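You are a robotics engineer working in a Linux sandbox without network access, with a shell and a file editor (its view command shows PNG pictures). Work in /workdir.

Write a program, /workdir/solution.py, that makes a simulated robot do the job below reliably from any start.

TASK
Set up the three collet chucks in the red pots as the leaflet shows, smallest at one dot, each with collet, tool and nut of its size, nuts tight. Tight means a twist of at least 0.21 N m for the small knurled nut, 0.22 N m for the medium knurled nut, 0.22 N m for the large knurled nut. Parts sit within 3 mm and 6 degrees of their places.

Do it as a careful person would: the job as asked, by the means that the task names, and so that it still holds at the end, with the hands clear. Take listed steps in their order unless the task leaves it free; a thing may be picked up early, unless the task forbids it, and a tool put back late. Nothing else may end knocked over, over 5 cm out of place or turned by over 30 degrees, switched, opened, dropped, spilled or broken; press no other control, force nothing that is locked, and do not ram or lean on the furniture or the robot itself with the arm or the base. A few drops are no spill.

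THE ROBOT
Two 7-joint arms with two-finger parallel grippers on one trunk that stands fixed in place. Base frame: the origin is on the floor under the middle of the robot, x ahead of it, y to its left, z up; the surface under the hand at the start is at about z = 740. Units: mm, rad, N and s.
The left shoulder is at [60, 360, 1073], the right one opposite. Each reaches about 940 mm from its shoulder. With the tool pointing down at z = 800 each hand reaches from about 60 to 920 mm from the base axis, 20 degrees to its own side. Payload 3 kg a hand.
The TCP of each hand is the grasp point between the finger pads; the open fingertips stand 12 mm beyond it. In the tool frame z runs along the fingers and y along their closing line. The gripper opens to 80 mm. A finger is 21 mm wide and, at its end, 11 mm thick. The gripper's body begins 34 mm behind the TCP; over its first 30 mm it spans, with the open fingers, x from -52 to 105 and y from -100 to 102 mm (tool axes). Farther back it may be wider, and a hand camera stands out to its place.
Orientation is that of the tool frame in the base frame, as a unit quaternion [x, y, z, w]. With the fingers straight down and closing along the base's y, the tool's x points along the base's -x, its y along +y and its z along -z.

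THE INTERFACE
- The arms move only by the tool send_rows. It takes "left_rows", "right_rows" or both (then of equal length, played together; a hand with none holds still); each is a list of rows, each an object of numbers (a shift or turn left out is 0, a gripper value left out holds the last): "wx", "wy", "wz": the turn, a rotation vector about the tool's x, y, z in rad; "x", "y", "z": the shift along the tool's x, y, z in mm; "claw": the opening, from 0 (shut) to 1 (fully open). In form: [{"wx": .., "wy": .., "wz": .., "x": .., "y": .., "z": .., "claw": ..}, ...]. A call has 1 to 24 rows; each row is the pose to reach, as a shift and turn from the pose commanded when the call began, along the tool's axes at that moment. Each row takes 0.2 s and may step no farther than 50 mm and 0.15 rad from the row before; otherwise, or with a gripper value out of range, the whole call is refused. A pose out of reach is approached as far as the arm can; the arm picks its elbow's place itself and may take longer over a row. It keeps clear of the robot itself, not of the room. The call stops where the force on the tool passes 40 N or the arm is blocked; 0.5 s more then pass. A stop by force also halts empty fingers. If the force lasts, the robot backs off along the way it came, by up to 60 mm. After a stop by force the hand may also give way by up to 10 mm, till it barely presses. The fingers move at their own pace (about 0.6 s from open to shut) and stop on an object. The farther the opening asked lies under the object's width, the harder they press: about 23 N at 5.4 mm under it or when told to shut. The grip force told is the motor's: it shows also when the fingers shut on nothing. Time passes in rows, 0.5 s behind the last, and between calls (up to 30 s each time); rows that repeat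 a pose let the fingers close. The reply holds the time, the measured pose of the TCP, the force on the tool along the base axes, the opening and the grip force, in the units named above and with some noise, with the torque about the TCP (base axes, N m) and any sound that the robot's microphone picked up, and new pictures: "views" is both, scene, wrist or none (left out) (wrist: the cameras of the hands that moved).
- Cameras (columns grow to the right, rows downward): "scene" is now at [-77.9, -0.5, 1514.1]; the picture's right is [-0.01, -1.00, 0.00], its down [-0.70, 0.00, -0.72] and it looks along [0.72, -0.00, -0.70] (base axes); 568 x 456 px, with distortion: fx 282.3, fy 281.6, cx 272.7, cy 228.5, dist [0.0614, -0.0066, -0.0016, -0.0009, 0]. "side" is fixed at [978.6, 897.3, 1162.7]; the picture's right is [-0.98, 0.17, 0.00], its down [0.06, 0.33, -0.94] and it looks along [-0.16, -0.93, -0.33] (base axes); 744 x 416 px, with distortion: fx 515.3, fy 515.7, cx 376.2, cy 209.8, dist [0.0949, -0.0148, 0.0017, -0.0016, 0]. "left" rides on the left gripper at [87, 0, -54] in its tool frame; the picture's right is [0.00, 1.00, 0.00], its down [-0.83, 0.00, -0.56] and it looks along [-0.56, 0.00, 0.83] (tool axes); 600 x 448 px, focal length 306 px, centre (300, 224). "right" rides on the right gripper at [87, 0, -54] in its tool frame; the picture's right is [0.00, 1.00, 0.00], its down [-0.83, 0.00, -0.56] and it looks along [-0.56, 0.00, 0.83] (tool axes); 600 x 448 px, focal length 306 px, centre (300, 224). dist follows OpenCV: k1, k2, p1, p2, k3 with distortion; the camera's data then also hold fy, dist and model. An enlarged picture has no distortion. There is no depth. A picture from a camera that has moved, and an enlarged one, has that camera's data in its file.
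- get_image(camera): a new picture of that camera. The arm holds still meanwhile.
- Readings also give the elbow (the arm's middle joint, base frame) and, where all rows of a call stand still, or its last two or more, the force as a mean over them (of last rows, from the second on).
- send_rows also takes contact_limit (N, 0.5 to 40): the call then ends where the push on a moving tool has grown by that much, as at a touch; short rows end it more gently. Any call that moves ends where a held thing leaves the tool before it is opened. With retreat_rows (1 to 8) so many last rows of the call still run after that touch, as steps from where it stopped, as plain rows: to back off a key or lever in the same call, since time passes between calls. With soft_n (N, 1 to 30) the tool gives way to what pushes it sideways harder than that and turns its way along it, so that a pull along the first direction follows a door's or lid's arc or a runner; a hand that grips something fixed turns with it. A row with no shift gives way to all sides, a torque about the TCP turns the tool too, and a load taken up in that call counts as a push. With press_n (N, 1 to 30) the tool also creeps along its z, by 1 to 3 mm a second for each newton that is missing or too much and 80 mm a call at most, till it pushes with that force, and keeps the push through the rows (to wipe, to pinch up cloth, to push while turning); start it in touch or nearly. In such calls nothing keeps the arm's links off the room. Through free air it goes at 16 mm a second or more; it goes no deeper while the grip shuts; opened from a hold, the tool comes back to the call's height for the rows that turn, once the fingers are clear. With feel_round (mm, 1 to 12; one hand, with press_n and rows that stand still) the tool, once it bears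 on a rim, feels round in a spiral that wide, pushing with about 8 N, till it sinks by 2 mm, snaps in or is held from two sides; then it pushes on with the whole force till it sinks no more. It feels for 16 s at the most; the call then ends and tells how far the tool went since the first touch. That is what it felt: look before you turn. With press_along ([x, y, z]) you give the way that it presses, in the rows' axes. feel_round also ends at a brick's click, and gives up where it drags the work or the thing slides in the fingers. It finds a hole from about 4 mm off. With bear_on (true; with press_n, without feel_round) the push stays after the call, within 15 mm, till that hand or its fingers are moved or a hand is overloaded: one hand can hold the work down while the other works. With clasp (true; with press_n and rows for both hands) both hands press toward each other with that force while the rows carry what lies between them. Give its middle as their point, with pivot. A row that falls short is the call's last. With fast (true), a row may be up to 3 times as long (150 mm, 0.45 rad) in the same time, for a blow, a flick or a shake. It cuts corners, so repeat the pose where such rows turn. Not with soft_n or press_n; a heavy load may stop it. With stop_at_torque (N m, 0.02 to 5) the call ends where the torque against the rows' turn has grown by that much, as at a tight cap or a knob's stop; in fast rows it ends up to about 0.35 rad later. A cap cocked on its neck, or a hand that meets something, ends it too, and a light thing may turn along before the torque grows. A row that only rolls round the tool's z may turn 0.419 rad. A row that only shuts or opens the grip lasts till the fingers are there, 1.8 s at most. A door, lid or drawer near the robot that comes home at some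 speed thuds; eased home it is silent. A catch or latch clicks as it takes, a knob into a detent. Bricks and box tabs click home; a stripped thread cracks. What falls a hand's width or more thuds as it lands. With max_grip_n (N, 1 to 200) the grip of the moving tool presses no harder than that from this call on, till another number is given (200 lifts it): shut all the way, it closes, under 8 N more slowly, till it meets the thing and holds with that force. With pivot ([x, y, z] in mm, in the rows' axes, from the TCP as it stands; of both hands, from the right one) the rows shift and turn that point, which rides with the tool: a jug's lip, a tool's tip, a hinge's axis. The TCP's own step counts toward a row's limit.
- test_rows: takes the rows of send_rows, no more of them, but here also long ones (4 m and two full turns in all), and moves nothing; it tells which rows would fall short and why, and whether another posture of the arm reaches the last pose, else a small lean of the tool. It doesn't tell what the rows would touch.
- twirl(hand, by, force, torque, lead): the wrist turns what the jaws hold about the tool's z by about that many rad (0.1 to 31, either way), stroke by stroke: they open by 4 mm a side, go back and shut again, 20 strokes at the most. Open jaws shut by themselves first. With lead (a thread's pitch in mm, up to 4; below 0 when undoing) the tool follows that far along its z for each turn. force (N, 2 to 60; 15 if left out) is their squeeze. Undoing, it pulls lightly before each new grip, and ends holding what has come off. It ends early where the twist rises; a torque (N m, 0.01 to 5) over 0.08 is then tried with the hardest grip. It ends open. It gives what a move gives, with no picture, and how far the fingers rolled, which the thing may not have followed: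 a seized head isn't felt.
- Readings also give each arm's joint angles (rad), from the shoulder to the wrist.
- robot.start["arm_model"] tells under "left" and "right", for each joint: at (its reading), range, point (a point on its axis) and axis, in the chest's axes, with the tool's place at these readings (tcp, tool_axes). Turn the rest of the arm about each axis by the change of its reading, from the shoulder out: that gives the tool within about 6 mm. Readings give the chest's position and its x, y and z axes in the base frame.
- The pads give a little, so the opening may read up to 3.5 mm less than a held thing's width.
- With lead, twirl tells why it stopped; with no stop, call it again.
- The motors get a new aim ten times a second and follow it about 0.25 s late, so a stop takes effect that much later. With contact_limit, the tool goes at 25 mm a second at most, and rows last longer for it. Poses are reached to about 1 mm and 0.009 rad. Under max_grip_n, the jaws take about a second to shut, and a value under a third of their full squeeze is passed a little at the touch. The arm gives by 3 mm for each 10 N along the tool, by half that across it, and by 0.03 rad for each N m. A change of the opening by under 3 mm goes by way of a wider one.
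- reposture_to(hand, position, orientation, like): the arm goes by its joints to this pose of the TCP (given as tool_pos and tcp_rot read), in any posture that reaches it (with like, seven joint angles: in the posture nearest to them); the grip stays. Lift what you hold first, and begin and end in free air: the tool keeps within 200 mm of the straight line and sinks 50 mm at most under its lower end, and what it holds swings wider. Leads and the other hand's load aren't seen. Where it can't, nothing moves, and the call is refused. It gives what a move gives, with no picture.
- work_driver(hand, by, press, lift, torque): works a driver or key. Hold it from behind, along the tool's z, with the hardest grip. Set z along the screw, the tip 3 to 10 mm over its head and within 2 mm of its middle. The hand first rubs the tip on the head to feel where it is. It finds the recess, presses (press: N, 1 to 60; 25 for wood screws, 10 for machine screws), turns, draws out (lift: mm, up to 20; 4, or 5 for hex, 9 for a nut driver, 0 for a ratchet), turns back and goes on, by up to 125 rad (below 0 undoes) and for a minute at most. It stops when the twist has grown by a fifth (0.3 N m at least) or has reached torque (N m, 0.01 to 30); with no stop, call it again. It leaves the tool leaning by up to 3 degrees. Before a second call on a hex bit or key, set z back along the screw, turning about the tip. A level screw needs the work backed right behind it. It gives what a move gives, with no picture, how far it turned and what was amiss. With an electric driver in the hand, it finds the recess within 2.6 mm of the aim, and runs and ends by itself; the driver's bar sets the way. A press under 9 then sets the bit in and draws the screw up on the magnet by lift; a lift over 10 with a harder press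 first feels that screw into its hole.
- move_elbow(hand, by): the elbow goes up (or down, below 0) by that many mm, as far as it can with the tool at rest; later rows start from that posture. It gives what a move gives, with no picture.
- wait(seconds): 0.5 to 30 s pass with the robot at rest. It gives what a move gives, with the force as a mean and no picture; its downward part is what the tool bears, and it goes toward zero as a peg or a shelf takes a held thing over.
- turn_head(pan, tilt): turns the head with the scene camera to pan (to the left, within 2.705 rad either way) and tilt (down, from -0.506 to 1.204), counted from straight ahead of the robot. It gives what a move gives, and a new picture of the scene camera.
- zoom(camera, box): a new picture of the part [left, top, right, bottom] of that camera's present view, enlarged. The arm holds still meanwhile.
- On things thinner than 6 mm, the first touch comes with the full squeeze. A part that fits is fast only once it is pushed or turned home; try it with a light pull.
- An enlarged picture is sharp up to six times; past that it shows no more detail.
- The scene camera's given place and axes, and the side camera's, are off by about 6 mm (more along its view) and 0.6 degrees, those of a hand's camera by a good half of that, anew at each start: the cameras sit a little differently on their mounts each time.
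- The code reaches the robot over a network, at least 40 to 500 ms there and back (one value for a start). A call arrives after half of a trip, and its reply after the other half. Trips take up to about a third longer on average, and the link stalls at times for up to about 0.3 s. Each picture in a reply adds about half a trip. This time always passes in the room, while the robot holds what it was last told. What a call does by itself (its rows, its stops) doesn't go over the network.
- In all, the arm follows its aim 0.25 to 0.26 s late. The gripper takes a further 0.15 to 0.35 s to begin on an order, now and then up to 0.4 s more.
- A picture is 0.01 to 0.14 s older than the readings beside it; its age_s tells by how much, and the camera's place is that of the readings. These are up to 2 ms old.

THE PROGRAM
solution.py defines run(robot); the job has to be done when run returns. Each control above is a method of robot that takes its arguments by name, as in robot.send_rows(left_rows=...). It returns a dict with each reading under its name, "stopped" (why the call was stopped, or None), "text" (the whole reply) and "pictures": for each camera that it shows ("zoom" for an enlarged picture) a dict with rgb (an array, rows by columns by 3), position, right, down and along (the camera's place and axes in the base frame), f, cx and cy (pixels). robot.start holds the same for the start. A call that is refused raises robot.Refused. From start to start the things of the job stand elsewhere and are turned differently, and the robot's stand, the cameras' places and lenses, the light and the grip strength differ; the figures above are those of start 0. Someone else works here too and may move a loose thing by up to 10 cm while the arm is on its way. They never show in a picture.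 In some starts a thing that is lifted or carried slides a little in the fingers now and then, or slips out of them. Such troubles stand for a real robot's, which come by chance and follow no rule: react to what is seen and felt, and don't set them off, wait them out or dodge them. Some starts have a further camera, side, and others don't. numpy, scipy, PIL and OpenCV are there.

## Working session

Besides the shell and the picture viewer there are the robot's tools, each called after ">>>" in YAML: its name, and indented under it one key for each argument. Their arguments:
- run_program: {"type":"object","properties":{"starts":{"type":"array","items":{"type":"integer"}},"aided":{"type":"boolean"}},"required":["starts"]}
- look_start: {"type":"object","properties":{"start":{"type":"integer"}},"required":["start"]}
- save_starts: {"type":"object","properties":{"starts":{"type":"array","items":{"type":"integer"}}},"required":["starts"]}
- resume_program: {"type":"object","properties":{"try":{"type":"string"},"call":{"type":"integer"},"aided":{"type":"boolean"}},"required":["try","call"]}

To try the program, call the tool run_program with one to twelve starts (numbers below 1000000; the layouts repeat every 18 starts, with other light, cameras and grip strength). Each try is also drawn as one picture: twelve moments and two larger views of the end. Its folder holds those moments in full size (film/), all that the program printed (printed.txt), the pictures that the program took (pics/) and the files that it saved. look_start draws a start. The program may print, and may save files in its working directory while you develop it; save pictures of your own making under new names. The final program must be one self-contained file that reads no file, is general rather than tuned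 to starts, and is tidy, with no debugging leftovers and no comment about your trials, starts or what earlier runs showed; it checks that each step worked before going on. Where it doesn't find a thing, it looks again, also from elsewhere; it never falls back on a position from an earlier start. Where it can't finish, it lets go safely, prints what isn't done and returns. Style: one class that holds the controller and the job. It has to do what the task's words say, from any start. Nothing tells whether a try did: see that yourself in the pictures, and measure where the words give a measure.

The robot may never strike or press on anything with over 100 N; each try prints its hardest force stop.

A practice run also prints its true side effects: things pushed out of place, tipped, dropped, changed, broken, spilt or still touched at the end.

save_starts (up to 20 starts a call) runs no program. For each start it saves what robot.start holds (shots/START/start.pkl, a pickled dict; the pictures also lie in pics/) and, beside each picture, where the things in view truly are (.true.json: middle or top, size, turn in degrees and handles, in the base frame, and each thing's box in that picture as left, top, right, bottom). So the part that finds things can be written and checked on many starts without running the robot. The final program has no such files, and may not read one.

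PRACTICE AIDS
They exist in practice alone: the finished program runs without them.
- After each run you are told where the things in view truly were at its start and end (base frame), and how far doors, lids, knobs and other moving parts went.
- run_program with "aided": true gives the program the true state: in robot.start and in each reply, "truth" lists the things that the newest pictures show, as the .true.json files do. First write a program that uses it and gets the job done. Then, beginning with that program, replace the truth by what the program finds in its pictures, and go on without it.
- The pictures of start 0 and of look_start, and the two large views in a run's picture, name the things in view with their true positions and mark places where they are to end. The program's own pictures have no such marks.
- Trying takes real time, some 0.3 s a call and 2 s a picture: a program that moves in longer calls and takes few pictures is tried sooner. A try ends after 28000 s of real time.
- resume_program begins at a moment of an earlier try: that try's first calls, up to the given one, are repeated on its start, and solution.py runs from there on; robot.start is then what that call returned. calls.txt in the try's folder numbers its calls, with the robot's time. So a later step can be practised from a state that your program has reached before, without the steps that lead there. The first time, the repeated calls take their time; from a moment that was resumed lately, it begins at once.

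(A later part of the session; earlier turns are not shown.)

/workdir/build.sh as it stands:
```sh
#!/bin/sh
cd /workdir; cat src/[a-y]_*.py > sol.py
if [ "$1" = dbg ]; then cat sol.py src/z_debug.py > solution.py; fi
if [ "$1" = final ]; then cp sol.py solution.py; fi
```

```bash
cd /workdir; cat src/e_move.py src/f_plan.py
```

```text
    # ---------------------------------------------------------------- moving

    def call(self, name, **arguments):
        try:
            reply = getattr(self.robot, name)(**arguments)
        except self.robot.Refused as refusal:
            raise Trouble(f'{name} was refused: {refusal}') from refusal
        self.state.update({key: value for key, value in reply.items() if key.startswith(tuple(HANDS))})
        return reply

    def tool(self, hand):
        """The measured place and axes of a hand's TCP."""
        return (np.array(self.state[f'{hand}_tool_pos'], float),
                Rotation.from_quat(self.state[f'{hand}_tcp_rot']).as_matrix())

    def stance(self, hand):
        """The measured pose as x, y, z, yaw, lean and cant, the yaw counted the way the wrist is wound."""
        place, axes = self.tool(hand)
        yaw, lean, cant = angles_of(axes)
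        wound = self.bearing(hand, place) + HANDS[hand] * self.state[f'{hand}_joint angles'][6]
        return np.r_[place, wound + wrap(yaw - wound), lean, cant]

    @staticmethod
    def bearing(hand, places):
        return np.arctan2(places[..., 1] - SHOULDER[1] * HANDS[hand], places[..., 0] - SHOULDER[0])

    def rows(self, hand, stances):
        place, axes = self.tool(hand)
        shifts = (stances[:, :3] - place) @ axes
        turns = Rotation.from_matrix(axes.T @ attitude(stances[:, 3:])).as_rotvec()
        for before, vector in zip(turns, turns[1:]):
            if np.linalg.norm(vector - before) > np.pi:
                vector -= 2 * np.pi * unit(vector)
        return [dict(zip(('x', 'y', 'z', 'wx', 'wy', 'wz'), map(float, row))) for row in np.c_[shifts, turns]]

    @staticmethod
    def spaced(corners, step, angle):
        """Stances along a line through corners, at most step and angle apart."""
        stances = []
        for a, b in zip(corners, corners[1:]):
            count = max(np.linalg.norm(b[:3] - a[:3]) / step, np.linalg.norm(b[3:] - a[3:]) / angle, 1)
            stances += list(np.linspace(a, b, int(np.ceil(count - 1e-6)) + 1)[1:])
        return np.array(stances)

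    def follow(self, hand, *corners, step=42., gap=None, **options):
        """Moves through stances and gives the reason for a stop, if there was one."""
        stances = self.spaced([self.stance(hand), *corners], step, .125)
        for part in np.array_split(stances, np.ceil(len(stances) / 21)):
            lead_in = self.spaced([self.stance(hand), part[0]], step * 1.1, .1)
            if len(lead_in) > 4:
                return 'it fell behind'
            rows = self.rows(hand, np.vstack([lead_in, part[1:]]))
            if gap is not None:
                rows[0]['claw'] = min(gap / 80, 1.)
            stopped = self.call('send_rows', **{f'{hand}_rows': rows}, **options)['stopped']
            if stopped:
                return stopped
        return None

    def go(self, hand, *corners, **options):
        """Moves through free air."""
        for way in (corners, corners[-1:]):
            stopped = self.follow(hand, *way, **options)
            error = self.stance(hand) - corners[-1]
            if stopped or np.linalg.norm(error[:3]) > 25:
                break
            if np.linalg.norm(error[:3]) < 8 and np.linalg.norm(wrap(error[3:])) < .08:
                return
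        raise Trouble(f'the {hand} hand did not get through: {stopped or "out of reach"}')

    def trim(self, hand, stance, tolerance=.3):
        """Takes out what error a move has left."""
        for _ in range(3):
            error = self.stance(hand) - stance
            if np.linalg.norm(error[:2]) < tolerance and np.linalg.norm(error[3:]) < .012:
                break
            self.go(hand, stance)

    def grip(self, hand, gap):
        self.call('send_rows', **{f'{hand}_rows': [{'claw': min(gap / 80, 1.)}]})
        return self.state[f'{hand}_finger_gap']

    def route(self, hand, start, goal, load=None):
        """Corners of a way that clears everything between two stances, and loose parts wherever they may be."""
        loose = max((part.shape.length for part in self.parts.values() if not part.done and part.kind != 'tool'), default=0)
        line = np.vstack([start, self.spaced([start, goal], 20., .06)])
        needed = line[:, 2] - self.headroom(hand, line, 80., WIDE, load, loose)
        needed[[0, -1]] = np.maximum(needed[[0, -1]], line[[0, -1], 2])
        needed = np.maximum.reduce([needed, np.r_[needed[1:], 0], np.r_[0, needed[:-1]]])
        line[:, 2] = np.minimum(np.maximum.accumulate(needed), np.maximum.accumulate(needed[::-1])[::-1])
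        return [*line[:-1:2], line[-1], goal]

    def make_way(self, hand):
        for other in HANDS:
            if other != hand and not self.parked(other):
                self.park(other)

    def travel(self, hand, goal, load=None, **options):
        self.make_way(hand)
        *way, goal = self.route(hand, self.stance(hand), goal, load)
        self.go(hand, *way, **options)
        self.lift_elbow(hand)
        self.go(hand, goal, **options)

    def lift_elbow(self, hand):
        """Brings the elbow back up where it has drifted aside."""
        sag = self.posture(hand, self.stance(hand)[None]).elbows[0][0, 2] - self.state[f'{hand}_elbow'][2]
        if sag > 12:
            self.call('move_elbow', hand=hand, by=float(sag))

    @staticmethod
    def parking(hand):
        return np.r_[PARK * (1, HANDS[hand], 1), -.6 * HANDS[hand], 0, 0]

    def parked(self, hand):
        return np.linalg.norm(self.stance(hand)[:3] - self.parking(hand)[:3]) < 30

    def park(self, hand):
        self.go(hand, *self.route(hand, self.stance(hand), self.parking(hand)))
        self.lift_elbow(hand)

    def reachable(self, hand, *stances):
        """Whether the arm can get from where it is to each of these stances in turn, over the top."""
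        self.make_way(hand)
        corners = [self.stance(hand)]
        for stance in stances:
            height = max(corners[-1][2], stance[2])
            corners += [np.r_[corners[-1][:2], height, corners[-1][3:]], np.r_[stance[:2], height, stance[3:]], stance]
        way = self.spaced(corners, 400., .9)
        return 'fall short' not in self.call('test_rows', **{f'{hand}_rows': self.rows(hand, way[:24])})['text']

    # ---------------------------------------------------------------- room for the arm

    def chart(self, part=None, counts=(True, True, True)):
        """Draws up the height maps: one of what may hide a part, and one each for the fingers, hand and arm.

        counts tells for which of the three the part itself is in the way.
        """
        def add(heights, things):
            heights = heights.copy()
            for thing in things:
                if thing and thing.pose:
                    points = placed(thing.shape.cloud, thing.pose)
                    np.maximum.at(heights, self.cells(points), (points[:, 2] - TABLE).astype(np.float32))
            return heights

        self.heights = add(self.ground, [other for other in self.parts.values() if other is not part])
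        rest = add(self.heights, self.spots)
        whole = add(rest, [part])
        self.layers, self.widened = [whole if count else rest for count in counts], {}

    def height_near(self, layer, radius, points):
        if (layer, radius) not in self.widened:
            disc = cv2.getStructuringElement(cv2.MORPH_ELLIPSE, (2 * round(radius / CELL) + 1,) * 2)
            self.widened[layer, radius] = cv2.dilate(self.layers[layer], disc)
        return TABLE + self.widened[layer, radius][self.cells(points)]

    @staticmethod
    def posture(hand, stances):
        """The places and angles of the wrist of an arm that has its elbow up, and where the elbow may sway to."""
        axes, shoulder = attitude(stances[:, 3:]), SHOULDER * (1, HANDS[hand], 1)
        z = axes[..., 2]
        flange = stances[:, :3] - WRIST_BACK * z
        wrist = flange - WRIST_ASIDE * unit((flange - shoulder) * (1, 1, 0))
        for _ in range(3):
            ray = wrist - shoulder
            span, level = np.linalg.norm(ray, axis=1), unit(ray * (1, 1, 0))
            corner = np.arccos(np.clip((span ** 2 + FOREARM ** 2 - UPPER_ARM ** 2) / (2 * span * FOREARM), -1, 1))
            pitch = (np.arcsin(unit(ray)[:, 2]) - corner - FOREARM_KINK)[:, None]
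            forearm = level * np.cos(pitch) + UP * np.sin(pitch)
            bend = np.arccos((forearm * z).sum(1))
            aside = unit(forearm - z * np.cos(bend)[:, None])
            wrist = flange - WRIST_ASIDE * aside
        roll = HANDS[hand] * np.arctan2(-(aside * axes[..., 1]).sum(1), -(aside * axes[..., 0]).sum(1))
        middle = np.mean(ROLL_RANGE)
        ray = unit(wrist - shoulder)
        upward, hub = unit(UP - ray * ray[:, 2:]), wrist - ray * FOREARM * np.cos(corner)[:, None]
        elbows = [hub + FOREARM * np.sin(corner)[:, None] * (upward * np.cos(sway) + np.cross(upward, ray) * np.sin(sway))
                  for sway in (0, -ELBOW_SWAY, ELBOW_SWAY)]
        return Record(wrist=wrist, flange=flange, elbows=elbows, forearm=forearm, bend=bend, roll=middle + wrap(roll - middle),
                      span=np.linalg.norm(wrist - shoulder, axis=1),
                      flipped=((UP * np.cos(pitch) - level * np.sin(pitch)) * z).sum(1) > 0)

    def strain(self, hand, stances):
        """How awkward each stance is for the arm (infinite if out of reach); winds the yaws the wrist's way."""
        arm = self.posture(hand, stances)
        wound = self.bearing(hand, stances) + HANDS[hand] * arm.roll
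        stances[:, 3] = wound + wrap(stances[:, 3] - wound)
        play = np.minimum(arm.roll - ROLL_RANGE[0], ROLL_RANGE[1] - arm.roll)
        strain = (np.maximum(arm.span - 635, 0) / 36) ** 2 + np.maximum(.6 - play, 0) * 2 + \
            np.maximum(.7 - arm.bend, 0) * 3 + 3 * arm.flipped
        return np.where((arm.span < 704) & (arm.span > 230) & (play > .12) & (arm.bend > .25), strain, np.inf)

    def headroom(self, hand, stances, gap, margins, load=None, least=0.):
        """How far each stance could sink before the fingers, hand, load or arm come too near anything."""
        gap = np.broadcast_to(gap, len(stances))
        if len(stances) > 200:
            return np.concatenate([self.headroom(hand, stances[i:i + 200], gap[i:i + 200], margins, load, least)
                                   for i in range(0, len(stances), 200)])
        axes, arm = attitude(stances[:, 3:]), self.posture(hand, stances)
        body = self.body if load is None else np.vstack([self.body, load])
        finger = self.finger + gap[:, None, None] * (0, .5, 0)
        joints = [arm.flange + axes[..., 2] * 40, arm.flange - axes[..., 2] * 30, (arm.flange + arm.wrist) / 2,
                  *(arm.wrist - arm.forearm * along for along in range(0, 300, 60))]
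        clouds = [stances[:, None, :3] + points @ axes.transpose(0, 2, 1)
                  for points in (np.hstack([finger, finger * (1, -1, 1)]), body)]
        joints += [(elbow + arm.wrist) / 2 for elbow in arm.elbows]
        clouds.append(np.hstack([joint[:, None] + ARM_RADIUS * self.bowl for joint in joints] +
                                [elbow[:, None] + ELBOW_RADIUS * self.bowl for elbow in arm.elbows]))
        return np.min([(cloud[..., 2] - above - np.maximum(self.height_near(layer, aside, cloud), TABLE + least)).min(1)
                       for layer, (cloud, (aside, above)) in enumerate(zip(clouds, margins))], 0)

    # ---------------------------------------------------------------- choosing grasps

    def seat(self, part):
        """The pose in which a part is to be let go: on the axis of the part or pot that takes it."""
        place = self.pots[part.size]
        if part.kind != 'chuck':
            below = self.parts['collet' if part.kind == 'tool' else 'chuck', part.size]
            place = (below.pose.foot + below.pose.axis * below.shape.length)[:2]
        return Record(foot=np.r_[place, TABLE + SEAT_TOP[part.kind] - part.shape.length], axis=UP,
                      slots=self.row + np.pi / 2 if part.kind == 'chuck' else None)

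    def options(self, part, pose, leeway=None, keyed=False, dodges=DODGES[:1]):
        """The ways to hold a part at a pose, as lists of (cost, stance, gap), by the hold that they make.

        The hand may stay higher by leeway; without one, by as much as leaves the part between the pads.
        A keyed hold also fixes where the chuck's slots are in the hand.
        """
        tilt, azimuth = np.arccos(np.clip(pose.axis[2], -1, 1)), np.arctan2(pose.axis[1], pose.axis[0])
        if np.sin(tilt) < .12:
            ways = [(i % 12 if keyed else None, yaw + (pose.slots if keyed else 0), np.pi * (tilt > 1), 0, 0)
                    for i, yaw in enumerate(YAWS)]
        else:
            ways = [(None, *way, *dodge) for way in ((azimuth, tilt), (azimuth + np.pi, -tilt)) for dodge in dodges]
        found = {}
        for hand, (number, (height, width, least, most)) in itertools.product(HANDS, enumerate(part.grips)):
            holds = [(slant, key, yaw, wrap(np.radians(slant) + tipped), *dodge) for key, yaw, tipped, *dodge in ways
                     for slant in range(-175, 181, 5) if least <= abs(slant) <= most]
            holds = [hold for hold in holds if -.9 < hold[3] < 1.25]
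            if not holds:
                continue
            yaw, lean, roll, skew = np.array([hold[2:] for hold in holds]).T
            axes = turn(skew[:, None] * UP) @ turn(roll[:, None] * pose.axis) @ attitude(np.c_[yaw, lean, 0 * yaw])
            stances = np.c_[pose.foot + pose.axis * height - PAD_AHEAD * axes[..., 2], angles_of(axes)]
            costs = self.strain(hand, stances) + 2 * abs(lean) + 5 * abs(roll) + 8 * abs(skew) + .4 * number
            gaps = (width + 8 + 24 * abs(np.sin(roll)) + 18 * abs(np.sin(skew))) / np.cos(roll) / np.cos(skew)
            limit = np.full(len(holds), leeway) if leeway else (
                PAD_HALF * (np.cos(lean) + abs(np.sin(lean))) - 2.5 if np.sin(tilt) > .5 else
                np.full(len(holds), 2. + 6 * number))
            usable = np.flatnonzero(np.isfinite(costs))
            if len(usable):
                rise = np.maximum(-self.headroom(hand, stances[usable], gaps[usable], CLOSE), 0)
                stances[usable, 2] += rise
                costs[usable] += .2 * rise + 1.2
                usable = usable[rise <= limit[usable]]
            if len(usable):
                roomy = usable[self.headroom(hand, stances[usable], gaps[usable] + 8, ROOMY) > -.01]
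                costs[roomy] -= 1.2
                gaps[roomy] += 8
            for i in usable:
                found.setdefault((hand, number, *holds[i][:2]), []).append((costs[i], stances[i], gaps[i]))
        return found

    def clearings(self):
        """Free places on the table, well away from everything and in reach of both arms if possible."""
        room = cv2.distanceTransform((self.bench & (self.layers[0] == 0)).astype(np.uint8), cv2.DIST_L2, 5) * CELL
        far = np.maximum(*[np.hypot(*self.local(Record(at=SHOULDER[:2] * (1, side), yaw=0))) for side in (1, -1)])
        worth = (np.minimum(room, 110) - .25 * np.maximum(far - 640, 0) + 100) * (room > 45)
        places = []
        for _ in range(3):
            places.append(CORNER + CELL * np.array(cv2.minMaxLoc(worth)[3]))
            worth[np.hypot(*self.local(Record(at=places[-1], yaw=0))) < 110] = 0
        return places

    def layovers(self, part):
        """Poses on the table from which a part can be gripped anew, each with the ways to put it so and to take it."""
        lying, stops = self.lying_tilt(part), []
        for place in self.clearings():
            rests = [[(lying + extra, azimuth) for extra in (0, -.3, .3, .45)] for azimuth in YAWS[::2]]
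            if part.kind in ('collet', 'nut'):
                rests.append([(0, 0)])
            for rest in rests:
                poses = [self.rest_pose(part, place, 0, *way) for way in rest]
                puts = [(pose, self.options(part, pose, 6.), 4 * abs(way[0] - rest[0][0]))
                        for pose, way in zip(poses, rest)]
                stops.append(Record(puts=puts, takes=self.options(part, poses[0]), onward=np.inf))
        return stops

    @staticmethod
    def cheapest(takes, puts):
        """The least cost of a move by one of some holds to one of some targets."""
        return min((min(way[0] for way in takes[hold]) + min(way[0] for way in ways[hold]) + extra
                    for _, ways, extra in puts for hold in ways if hold in takes), default=np.inf)

    def plan(self, part, takes=None):
        """The next move of a part: straight to its seat if that is easy, else by way of the table.

        takes is given for a part that is already in the hand. Gives None if there is no such move.
        """
        seat, keyed = self.seat(part), part.kind == 'chuck' and part.pose.slots is not None
        if not takes:
            self.chart(part, (False, True, True))
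            takes = self.options(part, part.pose, dodges=DODGES)
            takes.update(self.options(part, part.pose, keyed=True) if keyed else {})
            takes = {hold: [(cost + self.mistrust(part, hold[0], stance), stance, gap) for cost, stance, gap in ways]
                     for hold, ways in takes.items()}
        self.chart(part, (False, False, False))
        finals = [(seat, self.options(part, seat, EARLY[part.kind], seat.slots is not None), 0)]
        if part.kind == 'chuck' and not (keyed and self.at_pot(part)):
            on_keys = Record(foot=seat.foot + UP * KEY_HEIGHT, axis=UP)
            finals.append((on_keys, self.options(part, on_keys, EARLY[part.kind]), MOVE_COST))
        puts = finals
        if self.cheapest(takes, finals) > MOVE_COST + 3:
            stops = self.layovers(part)
            for _ in range(2):
                for stop in stops:
                    stop.onward = self.cheapest(stop.takes, puts) + MOVE_COST
                puts = finals + [(pose, ways, extra + stop.onward) for stop in stops if np.isfinite(stop.onward)
                                 for pose, ways, extra in stop.puts]
        moves = []
        for target, ways, extra in puts:
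            for hold in ways.keys() & takes.keys():
                yaw, idle = self.stance(hold[0])[3], .5 * self.parked(hold[0])
                moves += [Record(part=part, hand=hold[0], key=hold, grip=part.grips[hold[1]], target=target,
                                 take=take, put=put, open=opening, release=release,
                                 cost=first + second + extra + idle + .1 * (abs(take[3] - yaw) + abs(put[3] - take[3])))
                          for first, take, opening in takes[hold] for second, put, release in ways[hold]]
        refused = []
        for move in sorted(moves, key=lambda move: move.cost):
            if len(refused) < 25 and not any(move.hand == other.hand and abs(move.take - other.take).max() < 1 and
                                             abs(move.put - other.put).max() < .3 for other in refused):
                if self.reachable(move.hand, move.take, move.put + RISE * 50, move.put):
                    return move
                refused.append(move)
        return None

    def pinches(self, part, hand):
        """All ways to pinch a part in a tight place, be it by its ends or its very top, as (cost, stance, gap)."""
        axis, cloud = part.pose.axis, placed(part.shape.cloud[::5], part.pose)
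        ways = np.array(list(itertools.product(YAWS + np.arctan2(axis[1], axis[0]), np.linspace(-.8, .8, 9),
                                               (-.25, 0, .25), (-.3, 0, .3), (-6, 0, 6))))
        angles, along, aside, axes = ways[:, :3], ways[:, 3:4], ways[:, 4:], attitude(ways[:, :3])
        pads = self.middle(part) + axis * along * part.shape.length + axes[..., 0] * aside
        stances, endwise = np.c_[pads - PAD_AHEAD * axes[..., 2], angles], abs(axes[..., 1] @ axis)
        gaps = 6 + np.where(endwise > .5, np.ptp(axes[..., 1] @ cloud[::4].T, axis=1), 2 * part.shape.radius)
        costs = self.strain(hand, stances) + abs(ways[:, 1:]) @ (1, 3, 3, .1)
        usable = np.isfinite(costs) & (gaps < 80) & ((endwise < .3) | (endwise > .96) & (along[:, 0] == 0))
        stances, costs, gaps, axes = stances[usable], costs[usable], gaps[usable], axes[usable]
        stances[:, 2] += np.maximum(-self.headroom(hand, stances, gaps, TIGHT), 0)
        found = []
        for cost, stance, gap, frame in zip(costs, stances, gaps, axes):
            x, y, z = ((cloud - stance[:3]) @ frame).T
            caught = (abs(x) < PAD_HALF - 2) & (abs(z - PAD_AHEAD) < PAD_HALF - 2)
            if caught.any() and z.min() > -30:
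                # The pads must meet the part where its sides are steep, or they squeeze it out.
                firmness = min(y[caught].max(), -y[caught].min()) / abs(y[abs(z - z[caught].max()) < 6]).max()
                if firmness > .8:
                    found.append((cost + 15 * (1 - firmness) + self.mistrust(part, hand, stance), stance, gap))
        return found

    def plan_escape(self, part):
        """A move that only gets a part out into the open, the way up that it is."""
        self.chart(part, (False, True, True))
        takes = sorted(((*way, hand) for hand in HANDS for way in self.pinches(part, hand)), key=lambda way: way[0])
        self.chart(part, (False, False, False))
        middle, spins = self.middle(part), np.repeat(wrap(YAWS[::2]), 3)
        height = middle[2] + TABLE - placed(part.shape.cloud, part.pose)[:, 2].min()
        places, turns = np.c_[np.tile(self.clearings(), (12, 1)), np.full(36, height)], turn(spins[:, None] * UP)
        for _, take, gap, hand in takes[:20]:
            puts = np.c_[places + turns @ (take[:3] - middle), take[3] + spins, np.tile(take[4:], (36, 1))]
            rise = np.maximum(-self.headroom(hand, puts, gap + 6, CLOSE), 0)
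            puts[:, 2] += rise
            costs = self.strain(hand, puts) + .3 * abs(spins) + .3 * rise
            best = costs.argmin()
            if costs[best] < 9 and self.reachable(hand, take, puts[best]):
                target = Record(foot=places[best] + turns[best] @ (part.pose.foot - middle), axis=turns[best] @ part.pose.axis)
                return Record(part=part, hand=hand, take=take, put=puts[best], open=gap, release=gap + 6, target=target)
        raise Trouble(f'no way was found to grip the {part.name}')

    @staticmethod
    def mistrust(part, hand, stance):
        """The extra cost of a grasp that is like those which have gone wrong."""
        return sum(.6 + 2 * (np.linalg.norm(stance[3:] - move.take[3:]) < .4)
                   for move in part.failed if move.hand == hand)

    def at_pot(self, part, pose=None):
        return np.linalg.norm(self.middle(part, pose)[:2] - self.pots[part.size]) < 8
```

```bash
cd /workdir; cat src/g_job.py
```

```text
    # ---------------------------------------------------------------- handling

    def pinch(self, move):
        """Grips a part after a last look from just above it, notes its pose in the hand and gives the gap."""
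        part, hand = move.part, move.hand
        part.failed.append(move)
        self.chart(part)
        lift = max(-self.headroom(hand, move.take[None], 80., ROOMY)[0], 40.)
        self.travel(hand, move.take + RISE * lift, gap=80)
        shot = self.shoot(hand, self.middle(part), part.shape.length * .55 + 22)
        seen = self.polish(shot[1:2], part.shape, part.pose, 4 * np.eye(6)[:2], (4., 2.))
        seen = self.polish(shot[2:], part.shape, seen, 4 * np.eye(6)[:2], (1.6, 1.))
        shift = (seen.foot - part.pose.foot) / 2
        if seen.match < .6 * part.pose.match or np.linalg.norm(shift) > 1:
            shift = 0 * shift
            if not any(np.linalg.norm(other.take[:3] - move.take[:3]) < 20 for other in part.failed[-2:-1]):
                raise Trouble(f'the {part.name} may have been moved')
        stance = move.take + np.r_[shift, 0, 0, 0]
        self.go(hand, stance + RISE * lift, gap=move.open)
        self.trim(hand, stance + RISE * lift, 1.)
        if self.follow(hand, stance + RISE * 3, step=5., contact_limit=6):
            raise Trouble(f'the hand met something beside the {part.name}')
        self.follow(hand, stance, contact_limit=4)
        if self.tool(hand)[0][2] > stance[2] + 2.5:
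            raise Trouble(f'the hand did not get down to the {part.name}')
        gap = self.grip(hand, 0)
        place, axes = self.tool(hand)
        hold = Record(foot=(part.pose.foot + shift - place) @ axes, axis=part.pose.axis @ axes)
        self.carrying = Record(move=move, back=stance, hold=hold)
        self.chart(part, (False, False, False))
        return gap

    def take(self, move):
        """Grips a part across its axis, which the pads bring square between them."""
        part, (height, width, *_), gap = move.part, move.grip, self.pinch(move)
        hold = self.carrying.hold
        pads, hold.axis = (hold.foot + hold.axis * height) * (1, 0, 1), unit(hold.axis * (1, 0, 1))
        hold.foot = pads - hold.axis * height
        if part.kind == 'chuck' and height > FLANGE[1]:
            self.check_size(part, gap)
        if not width - 4.2 < gap < width + 1.5:
            raise Trouble(f'the fingers closed to {gap} mm on the {part.name}')

    def check_size(self, part, gap):
        """Exchanges two chucks in the records if the width of the nose in the fingers is that of the other."""
        for size, radius in enumerate(NOSE_RADIUS):
            other = self.parts['chuck', size]
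            if other is not part and not other.done and abs(gap + .2 - 2 * radius) < .8:
                part.pose, other.pose, other.doubtful = other.pose, part.pose, True
                raise Trouble(f'the {part.name} is really the {other.name}')

    def load(self):
        """Points of the part in the hand, in the tool's frame."""
        return placed(self.carrying.move.part.shape.cloud[::12], self.carrying.hold)

    def swings(self, move, hold):
        """The angles by which a part may have swung between the pads: far only where a chuck's weight pulls it."""
        part, play = move.part, 0 if move.part.kind == 'tool' else 8
        levers = [np.cross(attitude(stance[3:])[2], hold.axis * (CHUCK_BALANCE - move.grip[0]))[1]
                  for stance in (move.take, self.stance(move.hand)) if part.kind == 'chuck'] or [0]
        return np.radians(np.arange(-64 if min(levers) < -8 else -play, (64 if max(levers) > 8 else play) + 1, 2))

    def fit_hold(self, shot, part, pose, pads, closing, swings):
        """The best pose for a part that may have slid down between the pads or swung about their closing line."""
        tried, freedom, aside = [], np.zeros((4, 6)), unit(np.cross(closing, UP))
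        shifts = np.array([UP * z + aside * x for z in np.arange(-14, 3.1) for x in np.arange(-4, 4.1)])
        for angle in swings:
            swing = turn(closing * angle)
            swung = Record(foot=pads + swing @ (pose.foot - pads), axis=swing @ pose.axis)
            found, total = self.support(shot[1:2], lambda view: self.outline(view, part.shape, swung), shifts)
            merit = found / total - np.linalg.norm(shifts * (.006, .006, .002), axis=1) - .06 * abs(angle)
            tried.append(Record(foot=swung.foot + shifts[merit.argmax()], axis=swung.axis, merit=merit.max()))
        freedom[:3, :3], freedom[3, 3:] = (UP, closing * .5, aside * .5), closing * .02 * (len(swings) > 1)
        fits = [pose] + sorted(tried, key=lambda pose: -pose.merit)[:3]
        for view in shot[1:]:
            fits = [self.polish([view], part.shape, fit, freedom, (1.6, 1.)) for fit in fits]
        return max(fits, key=lambda fit: fit.match + .02 * (fit is fits[0]))

    def check_hold(self):
        """Looks at the part in the hand; if it has slid, notes its new pose there and says so."""
        move, hold = self.carrying.move, self.carrying.hold
        part, hand, (place, axes) = move.part, move.hand, self.tool(move.hand)
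        if self.state[f'{hand}_finger_gap'] < move.grip[1] - 5:
            raise Trouble(f'the {part.name} has left the fingers')
        pose = Record(foot=place + axes @ hold.foot, axis=axes @ hold.axis)
        shot = self.shoot(hand, pose.foot + pose.axis * part.shape.length / 2, part.shape.length * .45 + 16)
        seen = self.fit_hold(shot, part, pose, pose.foot + pose.axis * move.grip[0], axes[:, 1], self.swings(move, hold))
        if seen.match < .8 * SEEN:
            raise Trouble(f'the {part.name} sits askew in the fingers')
        slid = np.linalg.norm(seen.foot - pose.foot) > 2.2 or np.linalg.norm(seen.axis - pose.axis) > .035
        if slid:
            self.carrying.hold = Record(foot=(seen.foot - place) @ axes, axis=seen.axis @ axes)
        return slid

    def slant(self):
        return np.arctan2(self.carrying.hold.axis[0], -self.carrying.hold.axis[2])

    def aim(self):
        """The stance that brings the part in the hand to its target, the yaw as planned."""
        move = self.carrying.move
        yaw, axis = move.put[3], move.target.axis
        angles = yaw, wrap(self.slant() + np.arctan2(axis @ heading(yaw), axis[2])), 0
        return np.r_[move.target.foot - attitude(angles) @ self.carrying.hold.foot, angles]

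    def hover(self, height):
        """Brings the part in the hand over its target, until a look shows that it has not slid on the way."""
        for _ in range(3):
            if not self.check_hold():
                break
            self.go(self.carrying.move.hand, self.aim() + RISE * height, step=15.)
        return self.aim()

    def lower(self, hand, stance, limit):
        """Lowers a held part until it bears, slowly at the last; gives how far above the stance that was."""
        if self.tool(hand)[0][2] < stance[2] + 4 or not self.follow(hand, stance + RISE * 3, step=5., contact_limit=limit):
            self.follow(hand, stance - RISE * 1.5, step=1.5, contact_limit=limit)
        return self.tool(hand)[0][2] - stance[2]

    def insert(self, part, hand):
        """Lowers a held part into its seat from just above, feeling for the way in if it meets a rim."""
        depth, limit = ENTRY[part.kind](part.size), 8 if part.kind == 'chuck' else 4
        for _ in range(3):
            stance = self.hover(depth + 20)
            self.go(hand, stance + RISE * (depth + 11))
            self.trim(hand, stance + RISE * (depth + 11))
            short = self.lower(hand, stance, limit)
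            if short > DROP_IN[part.kind] and part.kind != 'chuck':
                self.call('send_rows', **{f'{hand}_rows': [{'z': 0.}] * 3}, press_n=6, feel_round=4,
                          press_along=list(-self.tool(hand)[1][2]))
                short = self.lower(hand, np.r_[self.stance(hand)[:2], stance[2:]], limit)
            if short < DROP_IN[part.kind]:
                return
            self.go(hand, np.r_[self.stance(hand)[:2], stance[2] + depth + 20, stance[3:]], step=10.)
        raise Trouble(f'the {part.name} did not go in')

    def carry(self, move):
        """Takes the part in the hand to its target, or to another if it has swung; gives the move as it was made."""
        part, hand = move.part, move.hand
        self.go(hand, self.stance(hand) + RISE * (90 if part.kind == 'chuck' else 30), step=10.)
        if part.kind == 'chuck' and self.check_hold():
            slant = 5 * round(np.degrees(self.slant()) / 5)
            if slant != move.key[2]:
                move = self.plan(part, {(*move.key[:2], slant, None): [(0, self.stance(hand), move.open)]})
                if not move:
                    raise Trouble(f'the {part.name} has swung too far')
                self.carrying.move = move
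        if self.at_pot(part, move.target):
            self.travel(hand, self.aim() + RISE * (ENTRY[part.kind](part.size) + 20), self.load())
            self.insert(part, hand)
        else:
            self.travel(hand, self.aim() + RISE * 40, self.load())
            self.lower(hand, self.hover(40), 4)
        return move

    def handle(self, part):
        """Makes one move with a part and looks where it has come to."""
        move = self.plan(part) if len(part.failed) % 4 < 3 else None
        if not move:
            return self.dislodge(part)
        hand = move.hand
        self.take(move)
        if (part.kind == 'chuck' and self.at_pot(part) and self.at_pot(part, move.target)
                and abs(move.put[4] - move.take[4]) < .02):
            self.go(hand, self.stance(hand) + RISE * 3)
            self.go(hand, np.r_[self.aim()[:2], self.tool(hand)[0][2], self.aim()[3:]])
            self.lower(hand, self.aim(), 8)
        else:
            move = self.carry(move)
        return self.let_go(move)

    def dislodge(self, part):
        """Moves a part that cannot be gripped well where it is to a free place on the table."""
        move = self.plan_escape(part)
        if self.pinch(move) < 2:
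            raise Trouble(f'the fingers missed the {part.name}')
        self.go(move.hand, self.stance(move.hand) + RISE * 30, step=6.)
        self.travel(move.hand, move.put + RISE * 30, self.load())
        self.lower(move.hand, move.put + RISE * 1.5, 4)
        self.let_go(move)

    def let_go(self, move):
        part, hand = move.part, move.hand
        part.pose, part.failed = Record(foot=move.target.foot, axis=move.target.axis), []
        self.grip(hand, move.release)
        self.carrying = None
        self.go(hand, self.stance(hand) + RISE * 45, step=15.)
        self.look_again(part)

    def rise_of(self, part):
        """How far a part in its pot stands above its seat; None if it is elsewhere or awry."""
        if part.pose and part.pose.axis[2] > np.cos(np.radians(5)):
            top, seat = part.pose.foot + part.pose.axis * part.shape.length, self.seat(part)
            if np.linalg.norm(top[:2] - seat.foot[:2]) < 2.5:
                return top[2] - TABLE - SEAT_TOP[part.kind]
        return None

    def twirl(self, hand, angle):
        """Runs a nut down by an angle or until it resists; tells whether it took the whole twist."""
        for by in np.full(2, angle / 2) if angle > 14 else [angle]:
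            stopped = self.call('twirl', hand=hand, by=float(by), lead=THREAD_PITCH, torque=TWIST_ASKED)['stopped']
            if stopped:
                return 'torque asked' in stopped
        return False

    def wring(self, hand, start, gap):
        """Tightens a nut by slow strokes with the hardest grip; tells whether it was felt to bear on its seat.

        Fingers too weak for the whole twist slip round the nut, but draw it tighter with each stroke.
        """
        def stroke(twist):
            self.go(hand, start)
            self.grip(hand, 0)
            rows = [{'wz': float(angle)} for angle in np.cumsum([.03] * 8 + [.11] * 16)]
            stopped = self.call('send_rows', **{f'{hand}_rows': rows}, stop_at_torque=twist)['stopped']
            self.grip(hand, gap)
            return bool(stopped)

        bears = any(stroke(TWIST_FELT) for _ in range(3))
        for _ in range(WRING_STROKES if bears else 0):
            if stroke(TWIST_ASKED):
                break
        return bears

    def tighten(self, part):
        """Screws down a nut that sits on its thread; it is done if it bears and is seen to have come down."""
        self.chart(part, (False, True, True))
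        way, gap = np.clip(self.rise_of(part) + NUT_TRAVEL, 0, NUT_TRAVEL), part.grips[0][1] + 14
        centre = np.r_[self.seat(part).foot[:2], TABLE + SEAT_TOP['nut'] - NUT_TRAVEL + 6]
        hand = min(HANDS, key=lambda hand: np.linalg.norm(centre - SHOULDER * (1, HANDS[hand], 1)))
        down = np.r_[centre, self.bearing(hand, centre) + HANDS[hand] * np.mean(ROLL_RANGE) + 1, 0, 0]
        start = down + RISE * way * .75
        self.travel(hand, start + RISE * 45, gap=gap)
        self.trim(hand, start + RISE * 45, 1.)
        if self.follow(hand, start, step=5., contact_limit=5):
            raise Trouble(f'the hand met something over the {part.name}')
        if part.jammed:
            self.call('twirl', hand=hand, by=-4, lead=-THREAD_PITCH)
            self.grip(hand, gap)
        self.trim(hand, start)
        bears = self.twirl(hand, 2 * np.pi * way / THREAD_PITCH + 1.5) or self.wring(hand, down, gap)
        self.go(hand, self.stance(hand) + RISE * 45, step=15.)
        self.look_again(part)
        rise = self.rise_of(part)
        part.done = bears and rise is not None and abs(rise + NUT_TRAVEL) < 1.5
        part.jammed = bears and not part.done
        if not part.done:
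            raise Trouble(f'the {part.name} is not tight')

    def advance(self, part):
        """Takes the next step with a part whose pose is known."""
        rise = self.rise_of(part)
        if part.kind == 'nut' and rise is not None and rise < 2.5:
            self.tighten(part)
        elif not self.seated(part):
            self.handle(part)
        part.done = part.done or self.seated(part)

    def seated(self, part):
        rise = self.rise_of(part)
        return part.kind != 'nut' and rise is not None and abs(rise) < 2

    def recover(self):
        """Gets the hands clear after a step went wrong, putting back what is held."""
        if self.carrying:
            part, hand, back = self.carrying.move.part, self.carrying.move.hand, self.carrying.back
            if self.state[f'{hand}_finger_gap'] > 2:
                self.chart(part, (False, False, False))
                if np.linalg.norm(self.stance(hand) - back) > 3:
                    self.follow(hand, *self.route(hand, self.stance(hand), back + RISE * 60, self.load()))
                    self.lower(hand, back, 4)
                self.grip(hand, self.state[f'{hand}_finger_gap'] + 10)
            self.carrying = None
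        for hand in HANDS:
            if self.tool(hand)[0][2] < TABLE + 200:
                self.follow(hand, self.stance(hand) + RISE * 60, step=15.)

    def set_up(self, kind):
        """Works on the three parts of a kind in turn until each is seen in its place."""
        parts = [part for part in self.parts.values() if part.kind == kind]
        while todo := [part for part in parts if not part.done and part.tries < MOST_TRIES]:
            part = min(todo, key=lambda part: (bool(part.pose) and not part.doubtful, part.tries))
            try:
                if not part.pose:
                    self.search(kind)
                    part.tries += 0 if part.pose else MOST_TRIES / 3
                elif part.doubtful:
                    self.look_again(part)
                else:
                    self.advance(part)
                    part.tries += .4
            except Trouble as trouble:
                print(f'{trouble}; trying again')
                part.tries, part.doubtful = part.tries + 1, True
                self.recover()
        if not all(part.done for part in parts):
            raise Trouble(f'not every {kind} could be set up')

    def run(self):
        try:
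            self.calibrate()
            for kind in KINDS:
                self.set_up(kind)
        except Trouble as trouble:
            print(f'Giving up: {trouble}')
        try:
            self.recover()
            self.chart()
            for hand in HANDS:
                self.park(hand)
        except Trouble as trouble:
            print(f'Could not park: {trouble}')
        missing = [part.name for part in self.parts.values() if not part.done]
        print('Not done: ' + ', '.join(missing) if missing else 'All three chucks are set up.')


def run(robot):
    Fitter(robot).run()
```

```bash
cd /workdir; ./build.sh dbg; python3 -m py_compile solution.py && echo ok; mkdir -p tmp/src_027; cp src/* tmp/src_027/
```

```text
ok
```

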